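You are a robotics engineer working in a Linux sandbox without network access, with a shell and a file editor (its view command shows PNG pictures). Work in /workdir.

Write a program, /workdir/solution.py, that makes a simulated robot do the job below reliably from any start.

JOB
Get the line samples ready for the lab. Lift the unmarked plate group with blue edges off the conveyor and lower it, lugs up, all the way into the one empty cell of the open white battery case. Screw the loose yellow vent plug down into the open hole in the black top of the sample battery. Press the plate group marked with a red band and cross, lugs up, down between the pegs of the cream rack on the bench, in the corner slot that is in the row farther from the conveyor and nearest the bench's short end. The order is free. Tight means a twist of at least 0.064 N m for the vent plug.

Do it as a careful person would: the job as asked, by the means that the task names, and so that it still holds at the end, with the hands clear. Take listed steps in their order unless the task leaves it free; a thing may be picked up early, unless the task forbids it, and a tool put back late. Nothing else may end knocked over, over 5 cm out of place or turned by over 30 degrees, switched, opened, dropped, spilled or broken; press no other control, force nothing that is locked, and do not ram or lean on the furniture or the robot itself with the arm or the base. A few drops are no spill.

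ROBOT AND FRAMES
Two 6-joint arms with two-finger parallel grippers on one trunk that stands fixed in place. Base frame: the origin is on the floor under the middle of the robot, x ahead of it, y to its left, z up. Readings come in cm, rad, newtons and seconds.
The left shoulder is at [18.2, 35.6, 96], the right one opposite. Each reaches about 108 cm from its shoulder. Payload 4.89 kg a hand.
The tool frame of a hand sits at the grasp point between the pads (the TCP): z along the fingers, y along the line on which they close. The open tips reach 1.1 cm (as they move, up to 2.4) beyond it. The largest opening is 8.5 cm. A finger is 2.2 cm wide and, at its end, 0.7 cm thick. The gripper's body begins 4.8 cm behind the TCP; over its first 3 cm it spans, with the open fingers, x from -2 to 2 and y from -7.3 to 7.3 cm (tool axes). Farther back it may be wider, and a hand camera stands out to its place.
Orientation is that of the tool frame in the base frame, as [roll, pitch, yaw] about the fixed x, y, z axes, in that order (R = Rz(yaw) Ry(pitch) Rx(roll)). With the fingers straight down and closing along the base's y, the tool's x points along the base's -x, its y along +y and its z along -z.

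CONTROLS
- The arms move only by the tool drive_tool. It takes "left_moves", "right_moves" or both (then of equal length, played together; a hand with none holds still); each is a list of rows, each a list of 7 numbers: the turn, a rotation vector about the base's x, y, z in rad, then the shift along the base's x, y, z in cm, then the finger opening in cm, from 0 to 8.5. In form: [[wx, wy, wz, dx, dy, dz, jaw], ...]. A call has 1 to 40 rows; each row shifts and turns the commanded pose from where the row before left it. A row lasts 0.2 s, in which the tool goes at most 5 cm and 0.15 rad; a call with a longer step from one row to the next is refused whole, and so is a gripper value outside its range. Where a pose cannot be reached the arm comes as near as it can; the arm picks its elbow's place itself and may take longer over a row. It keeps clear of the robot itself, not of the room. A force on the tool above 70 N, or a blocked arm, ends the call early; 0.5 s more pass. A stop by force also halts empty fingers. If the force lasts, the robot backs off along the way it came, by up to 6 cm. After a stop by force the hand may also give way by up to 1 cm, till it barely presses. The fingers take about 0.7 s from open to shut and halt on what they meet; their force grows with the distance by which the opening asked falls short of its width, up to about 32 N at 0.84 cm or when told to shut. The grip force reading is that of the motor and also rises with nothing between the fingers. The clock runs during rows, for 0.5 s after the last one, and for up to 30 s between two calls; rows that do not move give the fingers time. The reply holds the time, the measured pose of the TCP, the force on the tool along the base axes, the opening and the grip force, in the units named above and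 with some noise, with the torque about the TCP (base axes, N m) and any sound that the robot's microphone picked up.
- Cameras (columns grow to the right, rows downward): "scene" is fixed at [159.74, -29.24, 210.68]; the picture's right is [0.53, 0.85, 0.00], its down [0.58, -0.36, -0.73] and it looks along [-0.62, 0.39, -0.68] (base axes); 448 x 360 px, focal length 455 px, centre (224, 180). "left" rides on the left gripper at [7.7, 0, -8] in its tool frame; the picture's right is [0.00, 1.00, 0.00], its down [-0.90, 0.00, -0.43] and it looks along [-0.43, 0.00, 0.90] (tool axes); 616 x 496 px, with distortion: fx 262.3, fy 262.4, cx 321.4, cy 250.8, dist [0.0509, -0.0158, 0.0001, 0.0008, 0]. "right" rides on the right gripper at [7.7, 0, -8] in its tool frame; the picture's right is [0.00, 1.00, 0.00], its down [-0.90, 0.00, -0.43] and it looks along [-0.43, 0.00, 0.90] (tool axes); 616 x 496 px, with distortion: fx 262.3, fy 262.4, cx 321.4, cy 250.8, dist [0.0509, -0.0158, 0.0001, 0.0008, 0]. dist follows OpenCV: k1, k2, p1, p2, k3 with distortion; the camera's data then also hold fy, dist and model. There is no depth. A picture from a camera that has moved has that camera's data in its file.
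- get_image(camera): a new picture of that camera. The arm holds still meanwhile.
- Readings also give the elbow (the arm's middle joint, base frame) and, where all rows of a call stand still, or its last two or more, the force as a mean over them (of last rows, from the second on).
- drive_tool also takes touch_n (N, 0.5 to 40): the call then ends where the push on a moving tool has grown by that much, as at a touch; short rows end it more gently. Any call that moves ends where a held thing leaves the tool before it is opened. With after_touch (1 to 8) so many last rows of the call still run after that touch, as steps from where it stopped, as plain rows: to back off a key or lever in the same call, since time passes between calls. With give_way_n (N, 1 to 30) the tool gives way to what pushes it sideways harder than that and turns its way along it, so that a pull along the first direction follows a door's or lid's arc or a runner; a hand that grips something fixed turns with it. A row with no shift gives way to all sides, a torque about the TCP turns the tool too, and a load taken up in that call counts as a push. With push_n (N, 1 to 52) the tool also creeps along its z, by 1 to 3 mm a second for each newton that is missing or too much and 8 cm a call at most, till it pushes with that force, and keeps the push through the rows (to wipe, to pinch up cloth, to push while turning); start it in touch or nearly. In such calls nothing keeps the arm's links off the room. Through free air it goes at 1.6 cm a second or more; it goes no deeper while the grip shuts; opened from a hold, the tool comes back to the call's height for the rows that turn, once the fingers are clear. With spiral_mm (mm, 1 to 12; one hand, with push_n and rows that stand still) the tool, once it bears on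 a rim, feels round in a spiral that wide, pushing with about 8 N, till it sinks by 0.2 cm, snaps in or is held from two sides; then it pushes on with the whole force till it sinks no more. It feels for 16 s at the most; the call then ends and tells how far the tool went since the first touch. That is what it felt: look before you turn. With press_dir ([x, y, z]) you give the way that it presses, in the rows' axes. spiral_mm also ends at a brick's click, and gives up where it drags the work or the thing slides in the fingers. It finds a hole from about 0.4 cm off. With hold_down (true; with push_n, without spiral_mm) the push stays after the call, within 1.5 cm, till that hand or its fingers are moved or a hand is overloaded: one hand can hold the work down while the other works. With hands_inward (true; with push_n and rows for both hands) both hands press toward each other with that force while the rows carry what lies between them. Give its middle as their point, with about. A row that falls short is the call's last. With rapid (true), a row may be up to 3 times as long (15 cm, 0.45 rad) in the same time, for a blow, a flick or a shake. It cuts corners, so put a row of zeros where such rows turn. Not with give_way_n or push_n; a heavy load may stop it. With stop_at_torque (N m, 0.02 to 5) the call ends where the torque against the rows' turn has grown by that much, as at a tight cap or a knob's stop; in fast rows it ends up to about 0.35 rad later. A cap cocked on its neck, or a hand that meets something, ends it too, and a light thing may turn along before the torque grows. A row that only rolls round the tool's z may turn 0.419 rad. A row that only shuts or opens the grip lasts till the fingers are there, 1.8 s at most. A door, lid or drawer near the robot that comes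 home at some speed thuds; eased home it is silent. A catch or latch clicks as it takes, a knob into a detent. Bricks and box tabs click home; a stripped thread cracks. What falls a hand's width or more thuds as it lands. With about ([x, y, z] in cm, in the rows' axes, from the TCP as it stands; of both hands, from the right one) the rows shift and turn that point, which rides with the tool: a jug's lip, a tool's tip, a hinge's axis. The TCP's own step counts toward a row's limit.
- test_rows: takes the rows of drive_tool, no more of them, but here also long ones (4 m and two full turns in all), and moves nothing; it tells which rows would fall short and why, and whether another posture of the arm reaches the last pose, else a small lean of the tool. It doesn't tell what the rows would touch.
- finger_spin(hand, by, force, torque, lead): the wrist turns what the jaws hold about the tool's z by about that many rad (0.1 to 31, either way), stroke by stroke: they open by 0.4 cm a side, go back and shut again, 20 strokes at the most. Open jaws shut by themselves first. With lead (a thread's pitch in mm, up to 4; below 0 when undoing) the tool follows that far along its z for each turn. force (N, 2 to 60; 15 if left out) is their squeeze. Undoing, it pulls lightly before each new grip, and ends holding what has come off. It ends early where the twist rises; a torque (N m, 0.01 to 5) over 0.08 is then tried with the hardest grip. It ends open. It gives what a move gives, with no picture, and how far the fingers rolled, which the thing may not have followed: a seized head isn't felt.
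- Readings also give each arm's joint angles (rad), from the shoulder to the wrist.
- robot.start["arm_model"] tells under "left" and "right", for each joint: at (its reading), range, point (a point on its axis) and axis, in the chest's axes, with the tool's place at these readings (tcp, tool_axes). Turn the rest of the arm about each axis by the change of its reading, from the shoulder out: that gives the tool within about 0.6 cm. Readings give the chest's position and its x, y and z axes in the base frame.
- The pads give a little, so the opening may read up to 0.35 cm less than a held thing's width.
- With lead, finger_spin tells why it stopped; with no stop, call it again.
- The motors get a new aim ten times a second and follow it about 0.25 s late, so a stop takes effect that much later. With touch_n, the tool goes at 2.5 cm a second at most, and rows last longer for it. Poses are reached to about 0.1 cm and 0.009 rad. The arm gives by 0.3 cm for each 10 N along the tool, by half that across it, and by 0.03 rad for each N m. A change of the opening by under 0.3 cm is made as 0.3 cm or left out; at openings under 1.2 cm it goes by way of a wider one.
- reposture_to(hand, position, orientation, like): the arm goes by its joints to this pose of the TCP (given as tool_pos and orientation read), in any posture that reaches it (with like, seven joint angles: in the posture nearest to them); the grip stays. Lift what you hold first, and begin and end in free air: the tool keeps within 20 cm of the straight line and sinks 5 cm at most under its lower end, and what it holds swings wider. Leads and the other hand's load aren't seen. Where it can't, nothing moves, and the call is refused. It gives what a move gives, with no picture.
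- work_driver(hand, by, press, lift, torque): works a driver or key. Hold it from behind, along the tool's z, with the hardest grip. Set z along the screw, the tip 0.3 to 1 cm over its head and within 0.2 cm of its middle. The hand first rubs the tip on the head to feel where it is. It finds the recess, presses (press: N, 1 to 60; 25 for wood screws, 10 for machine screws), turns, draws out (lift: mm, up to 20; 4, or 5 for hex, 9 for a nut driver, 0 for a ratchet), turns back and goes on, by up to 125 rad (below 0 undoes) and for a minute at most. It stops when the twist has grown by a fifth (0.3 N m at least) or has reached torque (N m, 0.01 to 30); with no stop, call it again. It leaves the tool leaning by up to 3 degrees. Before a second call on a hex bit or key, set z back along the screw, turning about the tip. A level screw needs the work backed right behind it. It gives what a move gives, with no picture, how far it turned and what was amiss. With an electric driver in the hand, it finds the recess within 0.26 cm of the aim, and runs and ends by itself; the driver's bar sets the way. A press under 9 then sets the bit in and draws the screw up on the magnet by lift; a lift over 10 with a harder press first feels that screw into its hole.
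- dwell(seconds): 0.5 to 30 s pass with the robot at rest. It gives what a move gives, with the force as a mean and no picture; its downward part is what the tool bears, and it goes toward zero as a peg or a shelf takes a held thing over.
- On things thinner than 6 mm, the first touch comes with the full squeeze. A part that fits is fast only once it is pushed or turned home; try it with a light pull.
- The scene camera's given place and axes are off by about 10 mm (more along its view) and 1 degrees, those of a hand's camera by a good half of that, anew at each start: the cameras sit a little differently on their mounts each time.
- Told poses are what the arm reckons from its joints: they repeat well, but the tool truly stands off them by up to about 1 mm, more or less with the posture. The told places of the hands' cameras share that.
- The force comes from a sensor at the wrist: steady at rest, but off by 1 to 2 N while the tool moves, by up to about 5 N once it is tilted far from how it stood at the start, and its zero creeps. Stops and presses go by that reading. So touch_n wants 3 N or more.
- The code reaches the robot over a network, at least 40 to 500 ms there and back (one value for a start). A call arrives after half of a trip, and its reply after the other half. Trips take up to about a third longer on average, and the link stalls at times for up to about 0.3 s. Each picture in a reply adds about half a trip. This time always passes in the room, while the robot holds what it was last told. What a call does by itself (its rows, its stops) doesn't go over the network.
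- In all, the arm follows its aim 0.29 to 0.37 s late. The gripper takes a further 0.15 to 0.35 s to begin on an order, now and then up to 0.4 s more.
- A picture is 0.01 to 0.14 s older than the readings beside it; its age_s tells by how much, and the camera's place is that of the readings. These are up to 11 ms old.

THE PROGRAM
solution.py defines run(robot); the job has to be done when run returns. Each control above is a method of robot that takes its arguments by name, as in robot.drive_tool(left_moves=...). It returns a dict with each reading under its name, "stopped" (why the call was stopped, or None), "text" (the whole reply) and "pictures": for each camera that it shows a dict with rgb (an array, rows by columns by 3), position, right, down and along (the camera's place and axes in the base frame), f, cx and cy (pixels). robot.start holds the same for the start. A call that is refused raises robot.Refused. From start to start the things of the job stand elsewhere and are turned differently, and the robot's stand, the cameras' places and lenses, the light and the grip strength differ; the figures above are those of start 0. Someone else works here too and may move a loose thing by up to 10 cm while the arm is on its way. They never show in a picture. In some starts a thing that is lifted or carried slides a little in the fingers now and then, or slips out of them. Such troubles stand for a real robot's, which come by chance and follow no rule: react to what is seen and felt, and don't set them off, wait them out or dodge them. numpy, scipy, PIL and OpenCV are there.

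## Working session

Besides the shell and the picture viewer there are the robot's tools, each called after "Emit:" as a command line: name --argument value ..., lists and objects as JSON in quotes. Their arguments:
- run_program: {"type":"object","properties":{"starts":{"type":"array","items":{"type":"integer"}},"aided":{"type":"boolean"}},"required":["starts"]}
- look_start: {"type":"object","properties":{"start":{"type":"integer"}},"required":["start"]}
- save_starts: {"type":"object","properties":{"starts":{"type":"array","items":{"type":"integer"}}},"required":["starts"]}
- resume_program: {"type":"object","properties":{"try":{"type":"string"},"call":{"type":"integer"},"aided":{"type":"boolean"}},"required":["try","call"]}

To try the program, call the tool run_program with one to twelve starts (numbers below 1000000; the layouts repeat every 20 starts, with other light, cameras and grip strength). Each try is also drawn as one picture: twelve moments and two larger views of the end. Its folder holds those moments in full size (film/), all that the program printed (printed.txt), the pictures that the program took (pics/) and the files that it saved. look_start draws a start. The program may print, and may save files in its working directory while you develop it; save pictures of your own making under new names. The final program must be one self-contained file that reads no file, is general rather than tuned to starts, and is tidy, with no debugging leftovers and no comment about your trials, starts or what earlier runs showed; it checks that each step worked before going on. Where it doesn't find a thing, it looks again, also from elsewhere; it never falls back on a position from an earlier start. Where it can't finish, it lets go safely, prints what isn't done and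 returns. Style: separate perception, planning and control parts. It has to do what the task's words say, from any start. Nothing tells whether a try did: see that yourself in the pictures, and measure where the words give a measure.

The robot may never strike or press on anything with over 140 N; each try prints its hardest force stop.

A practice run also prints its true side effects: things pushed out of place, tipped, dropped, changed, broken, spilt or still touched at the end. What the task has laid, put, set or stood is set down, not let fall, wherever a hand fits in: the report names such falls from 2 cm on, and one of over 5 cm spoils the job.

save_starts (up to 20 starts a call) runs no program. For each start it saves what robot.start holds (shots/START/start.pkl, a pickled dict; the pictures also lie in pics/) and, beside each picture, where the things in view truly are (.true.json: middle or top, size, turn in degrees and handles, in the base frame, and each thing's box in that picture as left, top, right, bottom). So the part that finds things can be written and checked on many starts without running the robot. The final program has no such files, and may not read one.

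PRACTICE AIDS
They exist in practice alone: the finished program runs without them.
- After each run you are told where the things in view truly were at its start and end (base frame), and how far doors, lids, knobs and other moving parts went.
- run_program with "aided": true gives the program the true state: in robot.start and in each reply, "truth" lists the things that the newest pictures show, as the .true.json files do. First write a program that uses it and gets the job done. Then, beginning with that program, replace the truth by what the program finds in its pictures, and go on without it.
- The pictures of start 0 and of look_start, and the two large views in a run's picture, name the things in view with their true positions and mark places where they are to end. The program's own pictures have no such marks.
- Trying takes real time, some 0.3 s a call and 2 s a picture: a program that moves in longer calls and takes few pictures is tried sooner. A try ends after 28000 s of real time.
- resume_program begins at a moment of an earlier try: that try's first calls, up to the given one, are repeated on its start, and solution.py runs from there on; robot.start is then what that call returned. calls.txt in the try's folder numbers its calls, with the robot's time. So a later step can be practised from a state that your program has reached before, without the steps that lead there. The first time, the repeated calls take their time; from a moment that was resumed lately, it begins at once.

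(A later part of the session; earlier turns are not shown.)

Emit:
run_program --starts '[184,185,186,187,188,189,190,191,192,193,194,195]'

```text
start 184: the program ran to its end; ended at 395 s after 158 calls; force stops 0; side effects: none; picture: runs/050_start184/film.png
truly, at the start (base frame, cm): plate group middle [107.5, 54.2, 99.5], turned 45.0 degrees; dry sample battery middle [81.3, -21.9, 99.6], turned 44.0 degrees; red-crossed plate group middle [42.1, 4.5, 97.5], turned 45.0 degrees; fourth rack slot top [82.7, -1.4, 90.8], turned 45.0 degrees; vent plug middle [71.8, -15.3, 108.2], turned 44.0 degrees; vent plug middle [75.0, -18.6, 108.2], turned 44.0 degrees; vent plug middle [78.2, -21.8, 108.2], turned 44.0 degrees; vent plug middle [62.9, -4.9, 90.8], turned 45.0 degrees; vent plug middle [81.3, -25.1, 108.2], turned 44.0 degrees; white plate group middle [60.3, 12.8, 97.9], turned 135.0 degrees; vent plug middle [84.5, -28.3, 108.2], turned 44.0 degrees
truly, at the end (base frame, cm): plate group middle [69.8, 22.4, 97.9], turned -45.0 degrees; dry sample battery middle [81.3, -21.9, 99.6], turned 44.0 degrees; red-crossed plate group middle [82.7, -1.5, 98.3], turned -135.0 degrees; fourth rack slot top [82.7, -1.4, 90.8], turned 45.0 degrees
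truly, parts that move: tamper foot slides from 0 (shut) to 28 (open) mm: -0 at the start, -0 to -0 on the way, -0 at the end; slat belt slides from 0 (shut) to 520 (open) mm: -0 at the start, -0 to -0 on the way, 0 at the end
The vent plug is down to within 0.01 cm and has taken a twist of 0.38 N m.
The job is done.

start 185: the program ran to its end; ended at 561 s after 243 calls; force stops 0; side effects: none; picture: runs/050_start185/film.png
truly, at the start (base frame, cm): plate group middle [107.5, 54.1, 99.5], turned 45.0 degrees; dry sample battery middle [94.6, -35.5, 99.6], turned 54.0 degrees; red-crossed plate group middle [49.1, 3.9, 97.5], turned 45.0 degrees; fourth rack slot top [82.7, -1.4, 90.8], turned 45.0 degrees; vent plug middle [62.9, -5.0, 90.8], turned 45.0 degrees; vent plug middle [84.1, -30.6, 108.2], turned 54.0 degrees
truly, at the end (base frame, cm): plate group middle [76.8, 21.8, 97.9], turned -45.0 degrees; dry sample battery middle [94.6, -35.5, 99.6], turned 54.0 degrees; red-crossed plate group middle [87.2, -6.8, 96.9], turned 25.0 degrees; fourth rack slot top [82.7, -1.4, 90.8], turned 45.0 degrees
truly, parts that move: tamper foot slides from 0 (shut) to 28 (open) mm: -0 at the start, -0 to -0 on the way, -0 at the end; slat belt slides from 0 (shut) to 520 (open) mm: -0 at the start, -0 to -0 on the way, 0 at the end; gauge jaw slides from 27 (shut) to 0 (open) mm: 0 at the start, 0 to 0 on the way, 0 at the end
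The vent plug is down to within 0.03 cm and has taken a twist of 0.29 N m.
Trying to press the red-marked plate group into the rack: the right hand fell 0.6 cm short of its aim.
Trying to put the red-marked plate group back: the right hand stopped in row 8 (right hand): the held thing left the tool; the commanded pose is now the measured one.
Trying to press the red-marked plate group into the rack: the right hand fell 0.9 cm short of its aim.
Trying to put the red-marked plate group back: something stands where the right hand has to go.
Trying to press the red-marked plate group into the rack: no grip reaches the red-marked plate group as it stands or lies.
Trying to press the red-marked plate group into the rack: no grip reaches the red-marked plate group as it stands or lies.
Trying to press the red-marked plate group into the rack: no grip reaches the red-marked plate group as it stands or lies.
Not done: press the red-marked plate group into the rack.

start 186: the program ran to its end; ended at 334 s after 154 calls; force stops 0; side effects: none; picture: runs/050_start186/film.png
truly, at the start (base frame, cm): plate group middle [104.0, 57.7, 99.5], turned 45.0 degrees; dry sample battery middle [81.0, -21.7, 99.6], turned -134.0 degrees; red-crossed plate group middle [39.7, 1.5, 97.5], turned 45.0 degrees; fourth rack slot top [79.2, 2.1, 90.8], turned 45.0 degrees; tamper foot middle [74.0, 86.5, 110.5], slid to -0.0 (shut 0.0, open 2.8)
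truly, at the end (base frame, cm): plate group middle [67.5, 19.5, 97.9], turned -45.0 degrees; dry sample battery middle [81.0, -21.7, 99.6], turned -134.0 degrees; red-crossed plate group middle [79.1, 2.1, 98.3], turned 45.0 degrees; fourth rack slot top [79.2, 2.1, 90.8], turned 45.0 degrees
truly, parts that move: tamper foot slides from 0 (shut) to 28 (open) mm: -0 at the start, -0 to -0 on the way, -0 at the end; slat belt slides from 0 (shut) to 520 (open) mm: -0 at the start, -0 to -0 on the way, -0 at the end; top bench drawer slides from 0 (shut) to 380 (open) mm: 0 at the start, 0 to 0 on the way, 0 at the end
The vent plug is down to within 0.04 cm and has taken a twist of 0.37 N m.
The job is done.

start 187: the program ran to its end; ended at 345 s after 161 calls; force stops 0; side effects: none; picture: runs/050_start187/film.png
truly, at the start (base frame, cm): plate group middle [111.0, 50.6, 99.5], turned 45.0 degrees; dry sample battery middle [89.9, -45.8, 99.6], turned -140.0 degrees; red-crossed plate group middle [51.6, -5.0, 97.5], turned 45.0 degrees; fourth rack slot top [86.3, -5.0, 90.8], turned 45.0 degrees
truly, at the end (base frame, cm): plate group middle [79.3, 13.0, 97.9], turned -45.0 degrees; dry sample battery middle [89.9, -45.8, 99.6], turned -140.0 degrees; red-crossed plate group middle [86.1, -5.1, 98.3], turned 46.0 degrees; fourth rack slot top [86.3, -5.0, 90.8], turned 45.0 degrees
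truly, parts that move: tamper foot slides from 0 (shut) to 28 (open) mm: -0 at the start, -0 to -0 on the way, -0 at the end; slat belt slides from 0 (shut) to 520 (open) mm: -0 at the start, -0 to -0 on the way, -0 at the end; top bench drawer slides from 0 (shut) to 380 (open) mm: 0 at the start, 0 to 0 on the way, 0 at the end
The vent plug is down to within 0.03 cm and has taken a twist of 0.23 N m.
The job is done.

start 188: the program ran to its end; ended at 438 s after 176 calls; force stops 0; side effects: none; picture: runs/050_start188/film.png
truly, at the start (base frame, cm): plate group middle [100.4, 61.2, 99.5], turned 45.0 degrees; dry sample battery middle [65.8, -20.5, 99.6], turned -88.0 degrees; red-crossed plate group middle [35.1, 4.0, 97.5], turned 45.0 degrees; fourth rack slot top [75.7, 5.6, 90.8], turned 45.0 degrees; vent plug middle [58.8, -18.6, 108.2], turned -88.0 degrees; vent plug middle [63.4, -18.4, 108.2], turned -88.0 degrees; vent plug middle [67.9, -18.2, 108.2], turned -88.0 degrees; vent plug middle [72.5, -18.0, 108.2], turned -88.0 degrees
truly, at the end (base frame, cm): plate group middle [62.8, 21.9, 97.9], turned -45.0 degrees; dry sample battery middle [65.8, -20.5, 99.6], turned -88.0 degrees; red-crossed plate group middle [75.6, 5.5, 98.3], turned 45.0 degrees; fourth rack slot top [75.7, 5.6, 90.8], turned 45.0 degrees; vent plug middle [54.3, -18.8, 108.2], turned -77.0 degrees; vent plug middle [58.8, -18.6, 108.2], turned -88.0 degrees; vent plug middle [63.4, -18.4, 108.2], turned -88.0 degrees; vent plug middle [67.9, -18.2, 108.2], turned -88.0 degrees
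truly, parts that move: top bench drawer slides from 0 (shut) to 380 (open) mm: 0 at the start, 0 to 0 on the way, 0 at the end; slat belt slides from 0 (shut) to 520 (open) mm: -0 at the start, -0 to -0 on the way, -0 at the end; tamper foot slides from 0 (shut) to 28 (open) mm: -0 at the start, -0 to -0 on the way, -0 at the end
Trying to screw the vent plug into the sample battery: the right hand stopped in row 16 (right hand): the held thing left the tool; the commanded pose is now the measured one.
The vent plug is down to within 0.03 cm and has taken a twist of 0.32 N m.
The job is done.

start 189: the program ran to its end; ended at 467 s after 183 calls; force stops 0; side effects: none; picture: runs/050_start189/film.png
truly, at the start (base frame, cm): plate group middle [111.0, 50.6, 99.5], turned 45.0 degrees; dry sample battery middle [76.9, -25.9, 99.6], turned 54.0 degrees; red-crossed plate group middle [46.7, -5.7, 97.5], turned 45.0 degrees; fourth rack slot top [86.3, -5.0, 90.8], turned 45.0 degrees; vent plug middle [66.4, -21.0, 108.2], turned 54.0 degrees; vent plug middle [70.1, -23.7, 108.2], turned 54.0 degrees; vent plug middle [73.8, -26.4, 108.2], turned 54.0 degrees; white plate group middle [64.8, 2.6, 97.9], turned 135.0 degrees; vent plug middle [77.5, -29.0, 108.2], turned 54.0 degrees; vent plug middle [66.5, -8.5, 90.8], turned 45.0 degrees; white plate group middle [68.0, 5.8, 97.9], turned 135.0 degrees; vent plug middle [81.2, -31.7, 108.2], turned 54.0 degrees; white plate group middle [71.2, 9.0, 97.9], turned 135.0 degrees
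truly, at the end (base frame, cm): plate group middle [74.1, 12.2, 97.9], turned -46.0 degrees; dry sample battery middle [76.9, -25.9, 99.6], turned 54.0 degrees; red-crossed plate group middle [71.5, -11.0, 95.9], turned -132.0 degrees; fourth rack slot top [86.3, -5.0, 90.8], turned 45.0 degrees; vent plug middle [66.4, -21.0, 108.2], turned 54.0 degrees; vent plug middle [70.1, -23.7, 108.2], turned 54.0 degrees; vent plug middle [73.8, -26.4, 108.2], turned 54.0 degrees
truly, parts that move: tamper foot slides from 0 (shut) to 28 (open) mm: -0 at the start, -0 to -0 on the way, -0 at the end; slat belt slides from 0 (shut) to 520 (open) mm: -0 at the start, -0 to -0 on the way, -0 at the end; top bench drawer slides from 0 (shut) to 380 (open) mm: 0 at the start, 0 to 0 on the way, 0 at the end
The vent plug is down to within 0.03 cm and has taken a twist of 0.61 N m.
Trying to press the red-marked plate group into the rack: the right hand stopped in row 9 (right hand): the held thing left the tool; the commanded pose is now the measured one.
Trying to press the red-marked plate group into the rack: no grip reaches the red-marked plate group as it stands or lies.
Trying to press the red-marked plate group into the rack: no grip reaches the red-marked plate group as it stands or lies.
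Trying to press the red-marked plate group into the rack: no grip reaches the red-marked plate group as it stands or lies.
Not done: press the red-marked plate group into the rack.

start 190: the program ran to its end; ended at 336 s after 153 calls; force stops 0; side effects: none; picture: runs/050_start190/film.png
truly, at the start (base frame, cm): plate group middle [107.5, 54.1, 99.5], turned 45.0 degrees; dry sample battery middle [69.6, -28.7, 99.6], turned -126.0 degrees; red-crossed plate group middle [43.4, 3.2, 97.5], turned 45.0 degrees; fourth rack slot top [82.7, -1.4, 90.8], turned 45.0 degrees; vent plug middle [65.4, -22.9, 108.2], turned -126.0 degrees; vent plug middle [69.1, -25.5, 108.2], turned -126.0 degrees; vent plug middle [72.8, -28.2, 108.2], turned -126.0 degrees
truly, at the end (base frame, cm): plate group middle [71.2, 21.3, 97.9], turned -45.0 degrees; dry sample battery middle [69.6, -28.7, 99.6], turned -125.0 degrees; red-crossed plate group middle [82.7, -1.4, 98.3], turned 45.0 degrees; fourth rack slot top [82.7, -1.4, 90.8], turned 45.0 degrees; vent plug middle [61.7, -20.3, 108.2], turned 77.0 degrees; vent plug middle [65.4, -22.9, 108.2], turned -125.0 degrees; vent plug middle [69.1, -25.5, 108.2], turned -125.0 degrees; vent plug middle [72.8, -28.2, 108.2], turned -125.0 degrees; vent plug middle [76.5, -30.8, 108.2], turned -125.0 degrees
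truly, parts that move: tamper foot slides from 0 (shut) to 28 (open) mm: -0 at the start, -0 to -0 on the way, -0 at the end; slat belt slides from 0 (shut) to 520 (open) mm: -0 at the start, -0 to -0 on the way, -0 at the end; top bench drawer slides from 0 (shut) to 380 (open) mm: 0 at the start, 0 to 0 on the way, 0 at the end
The vent plug is down to within 0.01 cm and has taken a twist of 0.27 N m.
The job is done.

start 191: the program ran to its end; ended at 349 s after 152 calls; force stops 0; side effects: none; picture: runs/050_start191/film.png
truly, at the start (base frame, cm): plate group middle [107.5, 54.1, 99.5], turned 45.0 degrees; dry sample battery middle [82.9, -34.9, 99.6], turned -136.0 degrees; red-crossed plate group middle [43.7, -1.6, 97.5], turned 45.0 degrees; fourth rack slot top [82.7, -1.4, 90.8], turned 45.0 degrees; vent plug middle [79.8, -28.4, 108.2], turned -136.0 degrees; vent plug middle [83.0, -31.7, 108.2], turned -136.0 degrees; vent plug middle [86.1, -35.0, 108.2], turned -136.0 degrees; vent plug middle [62.9, -5.0, 90.8], turned 45.0 degrees; white plate group middle [61.9, 6.7, 97.9], turned 135.0 degrees; vent plug middle [89.2, -38.3, 108.2], turned -136.0 degrees
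truly, at the end (base frame, cm): plate group middle [71.3, 16.3, 97.9], turned -45.0 degrees; dry sample battery middle [82.9, -34.9, 99.6], turned -136.0 degrees; red-crossed plate group middle [82.6, -1.3, 98.3], turned 46.0 degrees; fourth rack slot top [82.7, -1.4, 90.8], turned 45.0 degrees
truly, parts that move: tamper foot slides from 0 (shut) to 28 (open) mm: -0 at the start, -0 to -0 on the way, -0 at the end; slat belt slides from 0 (shut) to 520 (open) mm: -0 at the start, -0 to -0 on the way, 0 at the end; top bench drawer slides from 0 (shut) to 380 (open) mm: 0 at the start, 0 to 0 on the way, 0 at the end
The vent plug is down to within 0.00 cm and has taken a twist of 0.32 N m.
The job is done.

start 192: the program ran to its end; ended at 382 s after 167 calls; force stops 0; side effects: none; picture: runs/050_start192/film.png
truly, at the start (base frame, cm): plate group middle [111.0, 50.6, 99.5], turned 45.0 degrees; dry sample battery middle [81.5, -40.0, 99.6], turned 45.0 degrees; red-crossed plate group middle [46.2, -6.1, 97.5], turned 45.0 degrees; fourth rack slot top [86.3, -5.0, 90.8], turned 45.0 degrees
truly, at the end (base frame, cm): plate group middle [74.1, 12.0, 97.9], turned -45.0 degrees; dry sample battery middle [81.4, -40.0, 99.6], turned 45.0 degrees; red-crossed plate group middle [86.0, -5.0, 98.3], turned 45.0 degrees; fourth rack slot top [86.3, -5.0, 90.8], turned 45.0 degrees; vent plug middle [71.8, -33.6, 108.2], turned 45.0 degrees; vent plug middle [75.0, -36.8, 108.2], turned 45.0 degrees
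truly, parts that move: tamper foot slides from 0 (shut) to 28 (open) mm: -0 at the start, -0 to -0 on the way, -0 at the end; slat belt slides from 0 (shut) to 520 (open) mm: -0 at the start, -0 to -0 on the way, -0 at the end; top bench drawer slides from 0 (shut) to 380 (open) mm: 0 at the start, 0 to 0 on the way, 0 at the end
The vent plug is down to within 0.09 cm and has taken a twist of 0.43 N m.
The job is done.

start 193: the program ran to its end; ended at 335 s after 149 calls; force stops 0; side effects: none; picture: runs/050_start193/film.png
truly, at the start (base frame, cm): plate group middle [104.0, 57.7, 99.5], turned 45.0 degrees; dry sample battery middle [77.1, -30.9, 99.6], turned -21.0 degrees; red-crossed plate group middle [40.1, 1.9, 97.5], turned 45.0 degrees; fourth rack slot top [79.2, 2.1, 90.8], turned 45.0 degrees; vent plug middle [74.3, -32.3, 108.2], turned -21.0 degrees; vent plug middle [75.9, -28.0, 108.2], turned -21.0 degrees; vent plug middle [72.7, -36.5, 108.2], turned -21.0 degrees; vent plug middle [77.5, -23.8, 108.2], turned -21.0 degrees; vent plug middle [79.1, -19.5, 108.2], turned -21.0 degrees; vent plug middle [59.4, -1.4, 90.8], turned 45.0 degrees; white plate group middle [58.3, 10.2, 97.9], turned 135.0 degrees
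truly, at the end (base frame, cm): plate group middle [67.8, 19.8, 97.9], turned -45.0 degrees; dry sample battery middle [77.1, -30.9, 99.6], turned -21.0 degrees; red-crossed plate group middle [79.1, 2.0, 98.3], turned 45.0 degrees; fourth rack slot top [79.2, 2.1, 90.8], turned 45.0 degrees; vent plug middle [71.1, -40.8, 108.2], turned 143.0 degrees; vent plug middle [72.7, -36.5, 108.2], turned -21.0 degrees; vent plug middle [74.3, -32.3, 108.2], turned -21.0 degrees
truly, parts that move: tamper foot slides from 0 (shut) to 28 (open) mm: -0 at the start, -0 to -0 on the way, -0 at the end; slat belt slides from 0 (shut) to 520 (open) mm: -0 at the start, -0 to -0 on the way, -0 at the end; top bench drawer slides from 0 (shut) to 380 (open) mm: 0 at the start, 0 to 0 on the way, 0 at the end; middle bench drawer slides from 0 (shut) to 380 (open) mm: 0 at the start, 0 to 0 on the way, 0 at the end
The vent plug is down to within 0.02 cm and has taken a twist of 0.29 N m.
The job is done.

start 194: the program ran to its end; ended at 372 s after 149 calls; force stops 0; side effects: none; picture: runs/050_start194/film.png
truly, at the start (base frame, cm): plate group middle [107.5, 54.1, 99.5], turned 45.0 degrees; dry sample battery middle [75.9, -35.6, 99.6], turned -142.0 degrees; red-crossed plate group middle [43.6, -1.6, 97.5], turned 45.0 degrees; fourth rack slot top [82.7, -1.4, 90.8], turned 45.0 degrees; vent plug middle [73.3, -28.9, 108.2], turned -142.0 degrees
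truly, at the end (base frame, cm): plate group middle [71.3, 16.2, 97.9], turned -45.0 degrees; dry sample battery middle [75.9, -35.6, 99.6], turned -141.0 degrees; red-crossed plate group middle [82.7, -1.4, 98.3], turned 45.0 degrees; fourth rack slot top [82.7, -1.4, 90.8], turned 45.0 degrees; vent plug middle [70.5, -25.3, 108.2], turned 61.0 degrees; vent plug middle [73.3, -28.9, 108.2], turned -141.0 degrees; vent plug middle [76.2, -32.4, 108.2], turned -142.0 degrees
truly, parts that move: tamper foot slides from 0 (shut) to 28 (open) mm: -0 at the start, -0 to -0 on the way, -0 at the end; slat belt slides from 0 (shut) to 520 (open) mm: -0 at the start, -0 to -0 on the way, -0 at the end; top bench drawer slides from 0 (shut) to 380 (open) mm: 0 at the start, 0 to 0 on the way, 0 at the end
The vent plug is down to within 0.09 cm and has taken a twist of 0.39 N m.
The job is done.

start 195: the program ran to its end; ended at 357 s after 157 calls; force stops 0; side effects: none; picture: runs/050_start195/film.png
truly, at the start (base frame, cm): plate group middle [107.5, 54.1, 99.5], turned 45.0 degrees; dry sample battery middle [71.1, -24.3, 99.6], turned 156.0 degrees; red-crossed plate group middle [42.2, -3.0, 97.5], turned 45.0 degrees; fourth rack slot top [82.7, -1.4, 90.8], turned 45.0 degrees; vent plug middle [72.2, -27.3, 108.2], turned 156.0 degrees; vent plug middle [70.3, -31.5, 108.2], turned 156.0 degrees; vent plug middle [74.1, -23.2, 108.2], turned 156.0 degrees; vent plug middle [68.5, -35.6, 108.2], turned 156.0 degrees; white plate group middle [60.4, 5.2, 97.9], turned 135.0 degrees
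truly, at the end (base frame, cm): plate group middle [69.8, 14.8, 97.9], turned -45.0 degrees; dry sample battery middle [71.1, -24.3, 99.6], turned 156.0 degrees; red-crossed plate group middle [82.8, -1.5, 98.3], turned 45.0 degrees; fourth rack slot top [82.7, -1.4, 90.8], turned 45.0 degrees; vent plug middle [68.5, -35.6, 108.2], turned 156.0 degrees; vent plug middle [70.3, -31.5, 108.2], turned 156.0 degrees; vent plug middle [72.2, -27.3, 108.2], turned 156.0 degrees
truly, parts that move: tamper foot slides from 0 (shut) to 28 (open) mm: -0 at the start, -0 to -0 on the way, -0 at the end; slat belt slides from 0 (shut) to 520 (open) mm: -0 at the start, -0 to -0 on the way, 0 at the end; top bench drawer slides from 0 (shut) to 380 (open) mm: 0 at the start, 0 to 0 on the way, 0 at the end
The vent plug is down to within 0.08 cm and has taken a twist of 0.28 N m.
The job is done.
```

```bash
cd /workdir; cp solution.py sol_050.py; mkdir -p dev_v11; cp dev/s[1-5]*.py dev_v11/; cat runs/050_start185/calls.txt | cut -c1-220 | sed -n 55,135p
```

```text
55 129.2 s drive_tool
56 132.7 s drive_tool
57 134.7 s drive_tool
58 138.2 s drive_tool
59 140.4 s drive_tool
60 143.8 s drive_tool
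61 145.6 s drive_tool
62 149.1 s drive_tool
63 151.3 s drive_tool
64 154.7 s drive_tool
65 156.8 s drive_tool
66 160.2 s drive_tool
67 162.3 s drive_tool
68 165.7 s drive_tool
69 167.7 s drive_tool
70 169.4 s drive_tool
71 171.0 s drive_tool
72 172.7 s drive_tool
73 172.9 s get_image
74 176.5 s drive_tool
75 176.7 s get_image
76 179.8 s drive_tool
77 183.7 s drive_tool
78 185.1 s drive_tool
79 186.5 s drive_tool
80 187.8 s drive_tool
81 190.7 s drive_tool
82 190.8 s get_image
83 193.8 s drive_tool
84 193.9 s get_image
85 196.6 s drive_tool
86 196.8 s get_image
87 199.7 s drive_tool
88 199.9 s get_image
89 201.5 s drive_tool
90 201.7 s get_image
91 205.9 s drive_tool
92 208.1 s drive_tool
93 210.8 s drive_tool
94 213.0 s drive_tool
95 214.8 s drive_tool
96 217.5 s drive_tool
97 217.6 s get_image
98 219.3 s drive_tool
99 222.4 s drive_tool
100 222.5 s get_image
101 227.6 s drive_tool
102 227.8 s get_image
103 230.5 s drive_tool
104 230.6 s get_image
105 230.9 s get_image
106 236.3 s drive_tool
107 237.9 s drive_tool
108 238.1 s get_image
109 242.2 s drive_tool
110 242.3 s get_image
111 244.6 s drive_tool
112 244.7 s get_image
113 244.9 s get_image
114 250.4 s drive_tool
115 251.9 s drive_tool
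116 253.4 s drive_tool
117 255.0 s drive_tool
118 256.1 s drive_tool
119 259.1 s drive_tool
120 261.6 s drive_tool
121 263.2 s drive_tool
122 264.9 s drive_tool
123 265.0 s get_image
124 267.6 s drive_tool
125 267.8 s get_image
126 271.7 s drive_tool
127 271.9 s get_image
128 277.2 s drive_tool
129 277.4 s get_image
130 284.1 s drive_tool
131 284.3 s get_image
132 305.2 s drive_tool
133 305.3 s get_image
134 308.3 s drive_tool
135 308.5 s get_image
```

View /workdir/runs/050_start185/film.png

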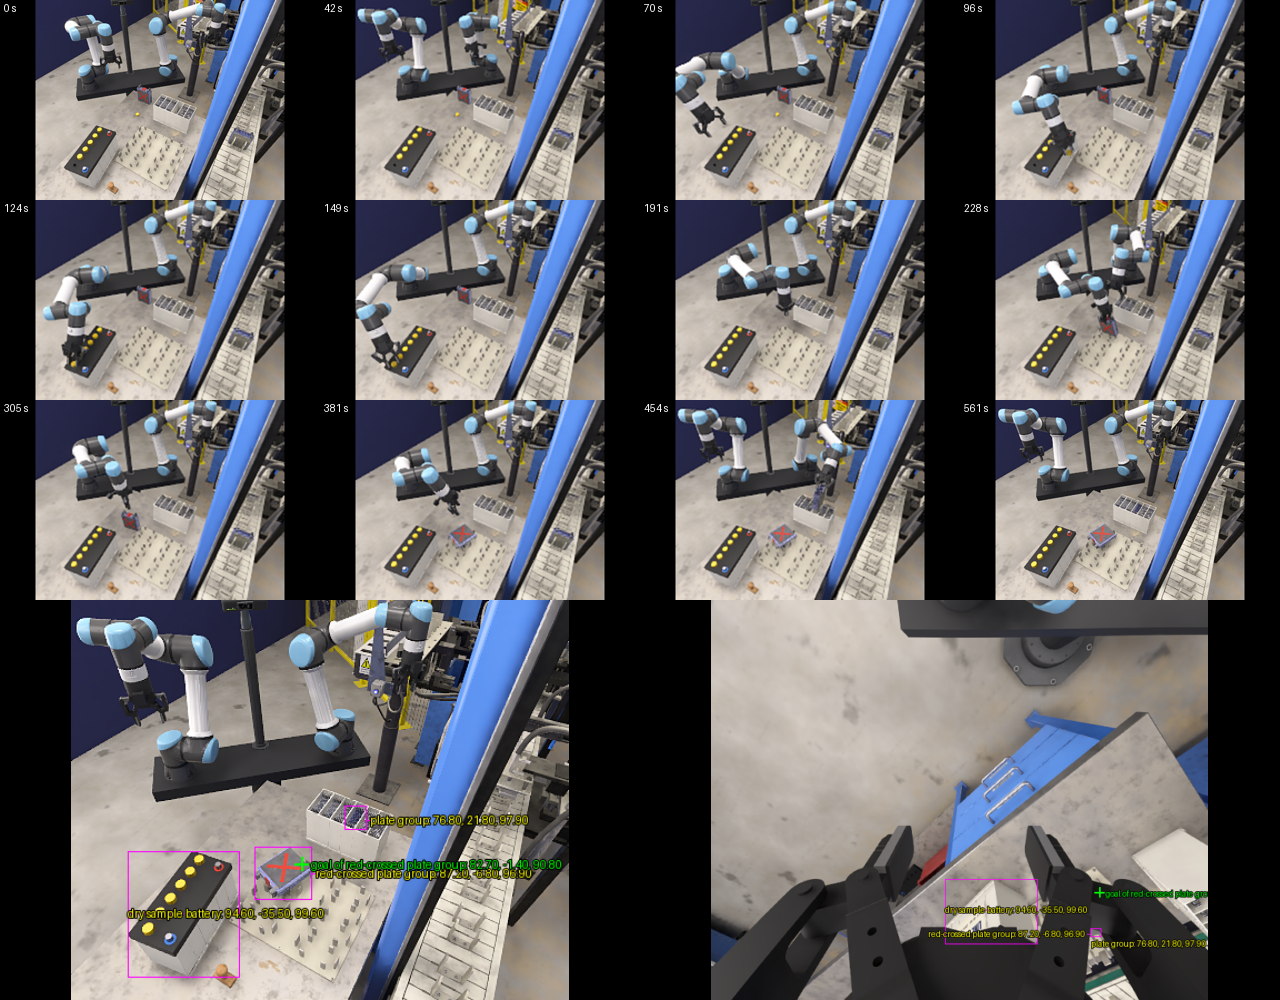

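View /workdir/runs/050_start189/film.png

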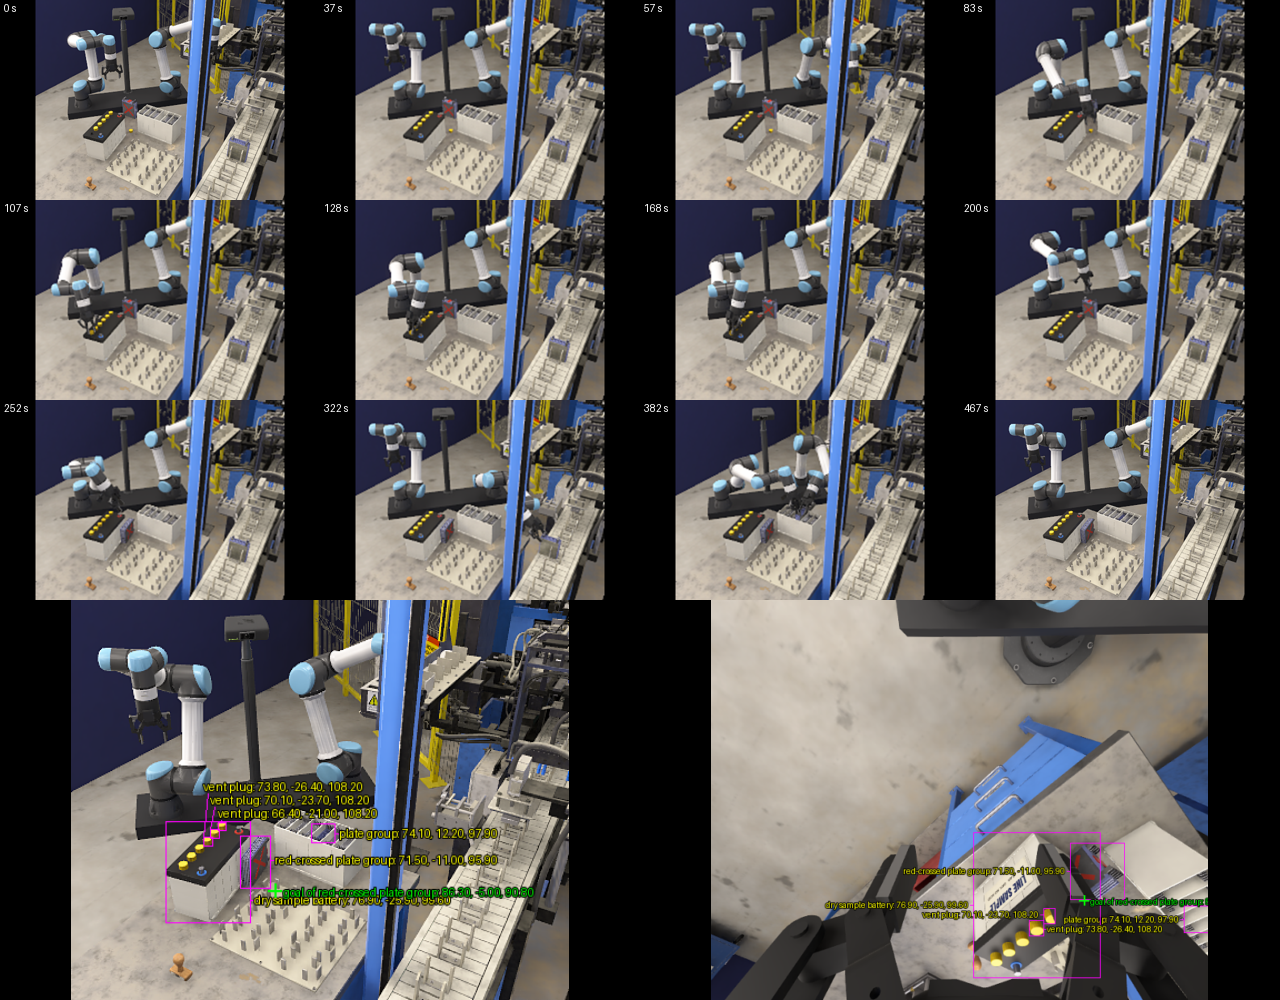

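```bash
cd /workdir; ls runs/050_start185/pics | head -200 | tr '\n' ' '; echo; cat runs/050_start185/log.txt | head -30 | cut -c1-300; cat dev/s4_ctrl.py
```

```text
000_left.json 000_left.png 000_right.json 000_right.png 000_scene.json 000_scene.png 003_right.json 003_right.png 006_right.json 006_right.png 008_right.json 008_right.png 010_right.json 010_right.png 013_right.json 013_right.png 015_right.json 015_right.png 019_left.json 019_left.png 022_left.json 022_left.png 024_left.json 024_left.png 027_left.json 027_left.png 029_left.json 029_left.png 031_left.json 031_left.png 035_right.json 035_right.png 038_right.json 038_right.png 040_right.json 040_right.png 043_right.json 043_right.png 045_right.json 045_right.png 054_right.json 054_right.png 093_right.json 093_right.png 095_right.json 095_right.png 104_right.json 104_right.png 106_right.json 106_right.png 108_right.json 108_right.png 110_right.json 110_right.png 113_right.json 113_right.png 121_right.json 121_right.png 124_right.json 124_right.png 127_left.json 127_left.png 129_left.json 129_left.png 130_right.json 130_right.png 133_right.json 133_right.png 136_left.json 136_left.png 138_left.json 138_left.png 139_right.json 139_right.png 150_right.json 150_right.png 152_right.json 152_right.png 155_right.json 155_right.png 157_right.json 157_right.png 159_right.json 159_right.png 162_right.json 162_right.png 164_right.json 164_right.png 166_right.json 166_right.png 173_right.json 173_right.png 176_right.json 176_right.png 178_left.json 178_left.png 180_left.json 180_left.png 181_right.json 181_right.png 185_right.json 185_right.png 187_left.json 187_left.png 189_left.json 189_left.png 190_right.json 190_right.png 202_right.json 202_right.png 204_right.json 204_right.png 206_right.json 206_right.png 209_right.json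 209_right.png 211_right.json 211_right.png 214_right.json 214_right.png 216_right.json 216_right.png 221_left.json 221_left.png 224_left.json 224_left.png 226_left.json 226_left.png 228_left.json 228_left.png 230_left.json 230_left.png 237_right.json 237_right.png 239_right.json 239_right.png 240_left.json 240_left.png 261_left.json 261_left.png 263_left.json 263_left.png 270_right.json 270_right.png 272_right.json 272_right.png 277_right.json 277_right.png 279_right.json 279_right.png 
# ======================================================================================================
# Control
# ======================================================================================================

class Arm:
    """One arm. The robot takes steps, not places, so each move starts from the measured pose."""

    def __init__(self, robot, hand, readings):
        self.robot, self.hand, self.readings = robot, hand, readings
        self.jaw = 8.5

    def reading(self, name):
        return np.array(self.readings[f'{self.hand}_{name}'], float)

    @property
    def frame(self):
        return self.reading('tool_pos'), Rotation.from_euler('xyz', self.reading('orientation')).as_matrix()

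    @property
    def pose(self):
        return unwound(self.hand, Pose.of(*self.frame, 0.0))

    @property
    def gap(self):
        return float(self.reading('finger_gap'))

    @property
    def load(self):
        return np.array([self.reading('contact_force'), self.reading('ft_torque')])

    def holds(self, width):
        return self.jaw < width - 0.3 and -0.45 < self.gap - width < 0.3

    def call(self, control, **arguments):
        try:
            self.readings.update(getattr(self.robot, control)(**arguments))
        except self.robot.Refused as refusal:
            raise Trouble(f'the robot refused a move: {refusal}') from refusal

    def drive(self, turns, shifts, **options):
        """Plays rows; returns whether an asked-for touch ended them."""
        rows = np.c_[turns, shifts, np.full(len(shifts), self.jaw)]
        for first in range(0, len(rows), 40):
            self.call('drive_tool', **{f'{self.hand}_moves': rows[first:first + 40].tolist()}, **options)
            stopped = self.readings['stopped']
            if stopped and 'touch_n' in options and 'as was asked' in stopped:
                return True
            if stopped:
                raise Trouble(f'the {self.hand} hand {stopped}')
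        return False

    def follow(self, points, axes, **options):
        turns = Rotation.from_matrix(axes[1:] @ axes[:-1].transpose(0, 2, 1)).as_rotvec()
        return self.drive(turns, np.diff(points, axis=0), **options)

    def move(self, waypoints, step=4.5, **options):
        points, axes = stacked([self.pose, *along([self.pose, *waypoints], step, min(7.0, 2 * step + 1))])
        axes[0] = self.frame[1]
        return self.follow(points, axes, **options)

    def reach(self, waypoints, step=4.5, tolerance=0.1):
        """Moves through free air and makes sure of the end."""
        def miss():
            return np.linalg.norm(self.pose.point - waypoints[-1].point)

        self.move(waypoints, step)
        if tolerance < miss() < 1.5:
            self.move(waypoints[-1:], step)
        if miss() > max(tolerance, 0.4):
            raise Trouble(f'the {self.hand} hand fell {miss():.1f} cm short of its aim')

    def shift(self, vector, step=1.0, **options):
        count = int(np.linalg.norm(vector) / step) + 1
        return self.drive(np.zeros((count, 3)), np.tile(vector / count, (count, 1)), **options)

    def meets(self, vector, force, step=0.3):
        """Feels its way along the vector; returns whether something stops it, twice at the same place."""
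        end, line, left = self.frame[0] + vector, vector / np.linalg.norm(vector), np.inf
        while self.shift(vector, step, touch_n=force):
            before, left = left, (end - self.frame[0]) @ line
            if before - left < 0.15 or left < 0.05:
                return True
            vector = left * line
        return False

    def grip(self, jaw):
        self.jaw = jaw
        self.drive(np.zeros((4, 3)), np.zeros((4, 3)))

cat: runs/050_start185/log.txt: No such file or directory
```

```bash
cd /workdir; cat dev/s3b_grips.py
```

```text
# ======================================================================================================
# Planning: grips
# ======================================================================================================

WIDE, NARROW, PLUG_OPEN, LUG_OPEN = 7.0, 4.8, 3.7, 3.0    # finger openings round a group, the plug and a lug
LUG_DEPTH = 1.1
LUG_LIFT = 0.8                               # eases a group that is led by a lug; it cannot hang from one
DRAG_WAY = 5.5                               # so far a group can be drawn toward the edge of the belt and still stand
GROUP_SPHERES = np.array([(x, 0, z, 2.6) for x in (-4.3, -1.4, 1.4, 4.3) for z in (1.2, 3.5, 6, 8.5, 11, 13.2)])


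@dataclass
class Grip:
    """The tool's pose in a thing's own frame, the width that the fingers close on, and their opening before."""
    local: Pose
    width: float
    opening: float
    merit: float = 0.0

    @property
    def hold(self):
        return Hold.of(np.zeros(3), np.eye(3), self.local.point, self.local.axes)

    @property
    def flipped(self):
        """The same grip with the hand rolled by half a turn."""
        return replace(self, local=Pose(self.local.point, self.local.heading + 180, -self.local.tilt))

    def pose(self, hand, thing):
        return unwound(hand, Pose.of(thing.point(*self.local.point), thing.axes @ self.local.axes, 0.0))

    def suits(self, thing):
        """The fingers close level, so they only get round what leans little across them."""
        return abs((thing.axes @ self.local.axes)[2, 1]) < 0.13 * (self.opening - self.width)

    def assess(self, hand, thing, rise, obstacles):
        """Slack and clearance on the way down to the thing."""
        if not self.suits(thing):
            return -99.0, -99.0
        poses = [self.pose(hand, thing).shifted(z * UP) for z in range(0, rise + 1, 2)]
        return assess(hand, poses, hand_spheres(self.opening), obstacles)


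@dataclass
class Move:
    """A thing is gripped and brought to a target: through the air, or with the hand on `path` and without a lift."""
    thing: Box
    grip: Grip
    target: Box = None
    path: list = None


def face_grip(tilt, ahead, depth, opening=WIDE):
    """A grip on the faces of a group. The TCP is `ahead` of its middle and `depth` below the top of its plates."""
    merit = 2 * depth - 2 * (tilt < 0) - 15 * (opening < WIDE)
    return Grip(Pose(np.array([ahead, 0, GROUP[2] - depth]), 0, tilt), GROUP[1], opening, merit)


def lug_pose(lug_top, heading, tilt, depth, gap=LUG_WIDTH):
    """The pose at which the lowest corners of the finger tips are `depth` below the top of a lug."""
    tips = Pose(lug_top + (1.1 * sind(tilt) - depth) * UP + sind(tilt) * direction(heading), heading, tilt)
    return tips.drawn_back(tip_reach(gap))


def lug_grip(lug, heading, tilt, flipped):
    grip = Grip(lug_pose(at_height(lug, WITH_LUGS[2]), heading, tilt, 1.2), LUG_WIDTH, LUG_OPEN)
    return grip.flipped if flipped else grip


def plug_pose(foot, heading, tilt):
    """The pose at which the finger tips end just above the foot of a vent plug."""
    reach = tip_reach(2 * PLUG_RADIUS)
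    height, short = reach * cosd(tilt) + 1.1 * sind(tilt) + 0.2, max(0, reach * sind(tilt) - 0.6)
    return Pose(foot + height * UP - short * direction(heading), heading, tilt)


def plug_grip(tilt, short=0.0):
    return Grip(plug_pose(-short * END, 0, tilt), 2 * PLUG_RADIUS, PLUG_OPEN + 1, -12 * short)


def turning_grip(tilt, height):
    """A grip across a plug that has fallen over. The finger tips end just beyond its axis, `height` above its foot."""
    return Grip(Pose(height * UP, 0, tilt).drawn_back(tip_reach(2 * PLUG_RADIUS) - 0.5), 2 * PLUG_RADIUS, PLUG_OPEN + 1)


# These grips keep the palm and the knuckles off the lugs. Those for the belt leave the far lug free for the other hand.
BENCH_GRIPS = [face_grip(side * tilt, side * ahead, depth, opening) for opening in (WIDE, NARROW) for side in (1, -1)
               for tilt, ahead, depth in ((20, 0.3, 2.3), (15, 0.0, 2.3), (8, 0.0, 2.3), (20, -0.3, 1.3),
                                          (15, -0.2, 1.3), (35, -0.3, 0.5), (10, 0.0, 0.5))]
BELT_GRIPS = [face_grip(50 + k, -1.1 - 0.05 * k, 0.6 - 0.03 * k) for k in range(6)]
FALLEN_GROUP_GRIPS = BENCH_GRIPS + [BELT_GRIPS[0], BELT_GRIPS[0].flipped]
FALLEN_PLUG_GRIPS = [plug_grip(0), turning_grip(135, 0.25)] + [turning_grip(tilt, 0.8) for tilt in (60, 75, 90, 180)]
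FALLEN_PLUG_GRIPS += [grip.flipped for grip in FALLEN_PLUG_GRIPS]
FETCHING_GRIPS = [plug_grip(tilt, short) for tilt in (0, 20, 35, 50) for short in (0.0, 0.5, 1.0)]
FETCHING_GRIPS += [grip.flipped for grip in FETCHING_GRIPS]


def both_ways(box):
    return [box, box.facing(box.heading + 180)]


def best_of(options):
    """From pairs of a merit and a plan, the best plan or None."""
    return max(options, key=lambda option: option[0], default=(0, None))[1]


def plan_transfer(hand, grips, things, targets, obstacles):
    """A move whose grip can both lift the thing, given in its equal attitudes, and lower it to one of the targets."""
    def usable(grip, boxes, rise):
        rated = [(box, *grip.assess(hand, box, rise, obstacles)) for box in boxes]
        return [(box, slack, clearance) for box, slack, clearance in rated if slack > 0.5 and clearance > 0.3]

    options = []
    for grip in grips:
        sources = usable(grip, things, 8)
        ends = usable(grip, targets, 10) if sources else []
        for (thing, *at_source), (target, *at_target) in itertools.product(sources, ends):
            slack, clearance = np.minimum(at_source, at_target)
            swing = abs(grip.pose(hand, thing).heading - grip.pose(hand, target).heading)
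            merit = grip.merit + 10 * min(clearance, 1.2) + 2 * min(slack, 3) - 0.02 * swing
            options.append((merit, Move(thing, grip, target)))
    return best_of(options)


def plan_belt_grip(hand, group, conveyor, obstacles):
    """A grip for the group, or None. The closing fingers may turn it back in line with the prongs."""
    skew = np.clip(wrap(conveyor.heading - group.heading, 180), -10, 10)
    for way, share, grip in itertools.product(both_ways(group), (0, 0.5, 1), BELT_GRIPS):
        source = way.facing(way.heading + share * skew)
        slack, clearance = grip.assess(hand, source, 0, obstacles)
        if slack > 0.4 and clearance > 0.8:
            return Move(source, grip)
    return None


def plan_drag(hand, group, conveyor, obstacles):
    """For a group beyond reach: a grip at its near end that draws it nearer along the prongs, or None."""
    outward = direction(conveyor.heading)
    way, options = DRAG_WAY + (group.foot - conveyor.foot) @ outward, []
    for tilt, short, skew in itertools.product(range(40, 59, 2), (5.5, 5.9, 6.3), (0, -4, 4)):
        local = Pose(np.array([-short, 0, GROUP[2] - 0.9]), conveyor.heading + skew - group.heading, tilt)
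        grip = Grip(local, GROUP[1], WIDE)
        first = grip.pose(hand, group)
        path = [Pose(first.point + 0.8 * UP * (0 < d < way) - d * outward, first.heading, first.tilt - 2 * d)
                for d in np.linspace(0, way, 9)]
        slack, clearance = assess(hand, path, hand_spheres(WIDE), obstacles)
        if way > 1 and slack > 0 and clearance > 0.3 and grip.suits(group):
            merit = min(slack, 0.6) + min(slack, clearance - 0.5, 0.6) - 0.3 * short - 0.04 * abs(skew)
            options.append((merit, Move(group, grip, group.shifted(-way * outward), path[1:])))
    return best_of(options)


def stood_up(group, share):
    """The group turned about the lower edge of its foot, by a share of the way to upright."""
    roll = np.arctan2(group.axes[2, 1], group.axes[2, 2])
    edge = -np.sign(roll) * GROUP[1] / 2 * SIDE
    axes = group.axes @ Rotation.from_rotvec(-share * roll * END).as_matrix()
    return Box.of(group.point(*edge) - axes @ edge, axes, group.size)


def plan_by_lug(hand, boxes, sides, tilts, obstacles):
    """A move that leads a group through the boxes by one lug, or None. The lug may turn between the fingers."""
    least = min(boxes[0].clearance(obstacles), 0.3) - 0.2
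    if min(box.clearance(obstacles) for box in boxes) < least:
        return None
    lugs, options = [(side * LUG_X, y * np.sign(boxes[0].axes[2, 1])) for side in sides for y in (0, 0.7)], []
    for lug, heading, tilt, flipped, lag in itertools.product(lugs, (90, -90), tilts, (False, True), (0, 0.5, 1)):
        grips = [lug_grip(lug, heading, tilt * (1 - lag * share), flipped) for share in np.linspace(0, 1, len(boxes))]
        path = [grip.pose(hand, box) for grip, box in zip(grips, boxes)]
        poses = [path[0].shifted(4 * UP), *path, path[-1].shifted(4 * UP)]
        slack, clearance = assess(hand, poses, hand_spheres(LUG_OPEN), obstacles)
        if slack > 0.5 and clearance > 0.3 and grips[0].suits(boxes[0]):
            merit = 10 * min(clearance, 0.8) + min(slack, 3) - 4 * lag - 0.05 * tilt - 6 * abs(lug[1])
            options.append((merit, Move(boxes[0], grips[0], boxes[-1], path[1:])))
    return best_of(options)


def plan_stand_up(hand, group, obstacles):
    """For a group that lies on a face or leans. If there is no room beyond its foot, that is drawn along."""
    lugward, shares = direction(bearing(group.axes[:, 2])), np.linspace(0, 1, 10)
    drawn, tilts = (np.minimum(1, 2 * shares), (45, 60, 75)) if group.tilt > 50 else (shares, (15, 30, 45))
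    for way in (0, 2, 4, 6):
        boxes = [stood_up(group, share).shifted(way * part * lugward) for share, part in zip(shares, drawn)]
        if way and group.tilt <= 50:
            boxes = [boxes[0], *(box.shifted(LUG_LIFT * UP) for box in boxes[1:]), boxes[-1]]
        if move := plan_by_lug(hand, boxes, (1, -1), tilts, obstacles):
            return move
    return None


def plan_pull(hand, group, open_place, obstacles):
    """For a group that stands too near a wall for the fingers: draws it along its length toward an open place."""
    ahead = (open_place - group.foot) @ group.axes[:, 0]
    side = np.sign(ahead)
    for way in np.arange(3, abs(ahead) + 3, 3):
        boxes = [group.shifted(side * d * direction(group.heading) + 0.3 * UP * (0 < d < way))
                 for d in np.arange(0, way + 1, 1.5)]
        if plan_transfer(hand, BENCH_GRIPS, both_ways(boxes[-1]), both_ways(boxes[-1]), obstacles):
            return plan_by_lug(hand, boxes, [side], (0, 15, 30), obstacles)
    return None


def plan_push_along(hand, group, line, way, obstacles):
    """A move in which the shut fingers come down behind a lying group and push it along the line, or None."""
    plates = replace(group, size=GROUP)
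    behind = plates.middle - (np.abs(line @ plates.axes) @ GROUP / 2) * line
    edge = Box(at_height(behind, BENCH_Z + 2.5), bearing(line), GROUP)
    for tilt, heading, gap in itertools.product((0, 15, 30, 45), range(0, 360, 90), (3.0, 2.5, 2.0)):
        grip = Grip(Pose(-gap * END, heading, tilt).drawn_back(tip_reach(0)), 0, 0)
        first = grip.pose(hand, edge)
        path = between(first, first.shifted((way + gap - 1) * line))
        if min(*assess(hand, between(first.shifted(7 * UP), first), hand_spheres(0), obstacles + [plates]),
               *assess(hand, path + [path[-1].shifted(5 * UP)], hand_spheres(0), obstacles)) > 0.3:
            return Move(edge, grip, group.shifted(way * line), path)
    return None


def plan_push(hand, group, obstacles, good):
    """For a group that lies in a corner: the shortest push that brings it to a `good` place, or None."""
    least = min(group.clearance(obstacles), 0.3) - 0.2
    lines = [side * direction(bearing(axis)) for axis in group.axes.T[::2] if abs(axis[2]) < 0.2 for side in (1, -1)]
    for way, line in itertools.product((4, 8, 12, 16), lines):
        if min(group.shifted(d * line).clearance(obstacles) for d in range(0, way + 1, 2)) > least:
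            move = plan_push_along(hand, group, line, way, obstacles)
            if move and good(move.target):
                return move
    return None


def plan_plug_shift(hand, plug, places, obstacles):
    """A plug on its top is laid on its side, and one on its side is put down so nearly upright that it tips onto its
    foot. Where there is no room for that, it is gripped anyhow and only taken to a more open place."""
    def transfer(grips, source, lean):
        middle = (PLUG_RADIUS * sind(lean) + PLUG_HEIGHT / 2 * cosd(lean)) * UP
        attitudes = [source.facing(source.heading + swing) for swing in range(0, 360, 15)]
        targets = [Box.around(box.foot + middle, pitched(heading, lean), box.size)
                   for box in places for heading in range(0, 360, 30)]
        return plan_transfer(hand, grips, attitudes, targets, obstacles)

    return (plug.tilt > 45 and transfer(FALLEN_PLUG_GRIPS, plug, 90 if plug.tilt > 135 else 42)
            or transfer(FETCHING_GRIPS, Box(at_height(plug.middle, plug.bottom), 0, plug.size), 0))


def plan_lift(hand, grip, height):
    """The steepest way up; an arm at full stretch has to come nearer as it rises."""
    path, way = [], 0.0
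    for rise in np.linspace(0, height, int(height / 2) + 2)[1:]:
        poses = [grip.shifted(rise * UP - (way + more) * direction(grip.heading)) for more in np.arange(0, 12, 0.25)]
        steps = np.argmax(room(hand, poses, hand_spheres(WIDE), [])[0].slack > min(0.2 + 0.1 * rise, 1.0))
        path.append(poses[steps])
        way += 0.25 * steps
    return path


def plan_lug_grip(hand, group, seat_z, hover, obstacles):
    """Heading and tilt for the second hand, which takes the group by the lug that is farther from the first."""
    lug = group.point(LUG_X, 0, WITH_LUGS[2])
    for tilt, side in itertools.product(range(0, 45, 5), (90, -90)):
        grip = unwound(hand, lug_pose(lug, group.heading + side, tilt, 1.0))
        poses = [grip.shifted(3 * UP).drawn_back(3), grip.shifted(hover * UP), grip]
        seated = grip.shifted((seat_z - group.foot[2]) * UP)
        slack, clearance = assess(hand, poses, hand_spheres(LUG_OPEN), obstacles)
        if min(slack, assess(hand, [seated], hand_spheres(LUG_OPEN), [])[0]) > 1.0 and clearance > 0.3:
            return grip.heading, tilt
    raise Trouble('the second hand cannot reach the lug')


def battery_parts(battery, open_vent=None):
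    """The battery as obstacles: its case, its lid, its plugs and its terminals."""
    lid = Box(battery.point(0, 0, CASE[2] - 0.4), battery.heading, at_height(BATTERY, 1.5))
    parts = [Box(battery.foot, battery.heading, CASE), lid]
    parts += [Box(battery.point(x, VENT_Y, BATTERY[2]), 0, LOOSE_PLUG.size, PLUG_RADIUS)
              for x in CELL_X if x != open_vent]
    return parts + [Box(battery.point(x, -4.3, BATTERY[2]), 0, (2.4, 2.4, 2.3), 1.2) for x in (-11.5, 11.5)]


@dataclass
class PlugPlan:
    pick: Move
    first: float            # each stroke turns the hand from this heading ...
    last: float             # ... clockwise to this one

    @property
    def tilt(self):
        return self.pick.grip.local.tilt


def plan_plug(hand, plug, hole, obstacles):
    """The least tilt that lets the hand both pick the upright plug up and turn it in its hole, or None."""
    options = []
    for tilt in range(0, 50, 5) if plug.tilt < 15 else []:
        headings = bearing(hole - arm_base(hand)) + np.arange(-75, 76, 5)
        arm, clearance = room(hand, [plug_pose(hole + z * UP, h, tilt) for z in (0, 2.5) for h in headings],
                              hand_spheres(PLUG_OPEN), obstacles)
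        free = ((arm.slack > 0.5) & (clearance > 0.1)).reshape(2, -1).all(0)
        spells = itertools.groupby(zip(headings, free), lambda pair: pair[1])
        stroke = max(([h for h, _ in spell] for ok, spell in spells if ok), key=len, default=[0])
        headings = bearing(plug.foot - arm_base(hand)) + np.arange(-150, 151, 10)
        rises = np.arange(1, max(hole[2] - plug.foot[2], 0) + 6, 3)
        arm, clearance = room(hand, [plug_pose(plug.foot + z * UP, h, tilt) for z in rises for h in headings],
                              hand_spheres(PLUG_OPEN + 1), obstacles)
        clearance = np.where(arm.slack > 0.5, clearance, -9).reshape(-1, len(headings)).min(0)
        best = (np.minimum(clearance, 3) - 0.005 * np.abs(headings - stroke[-1])).argmax()
        middle, half = np.mean(stroke), min(35, np.ptp(stroke) / 2)
        if half >= 10 and clearance[best] > 0.4:
            merit = min(half, 25) + 10 * min(clearance[best], 1.2) - 0.3 * tilt
            pick = Move(plug.facing(headings[best]), plug_grip(tilt))
            options.append((merit, PlugPlan(pick, middle + half, middle - half)))
    return best_of(options)


def furniture(rack, conveyor):
    """The bench, the conveyor with its prongs and machine, and the post between the two."""
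    boxes = [Box(np.array([110.0, 0.0, 0.0]), 0, (160, 240, BENCH_Z - 0.5))]
    if conveyor:
        boxes += [Box(conveyor.point(0, 0, -10), conveyor.heading, (28, 300, 11.5)),
                  Box(conveyor.point(3, 54), conveyor.heading, (24, 60, 35)),
                  Box(conveyor.point(-25, 40, -10), conveyor.heading, (20, 40, 19))]
    if conveyor and rack:
        boxes.append(Box(rack.foot + turn(conveyor.heading) @ [25, 5, 0], conveyor.heading, (8, 8, 120)))
    return boxes
```

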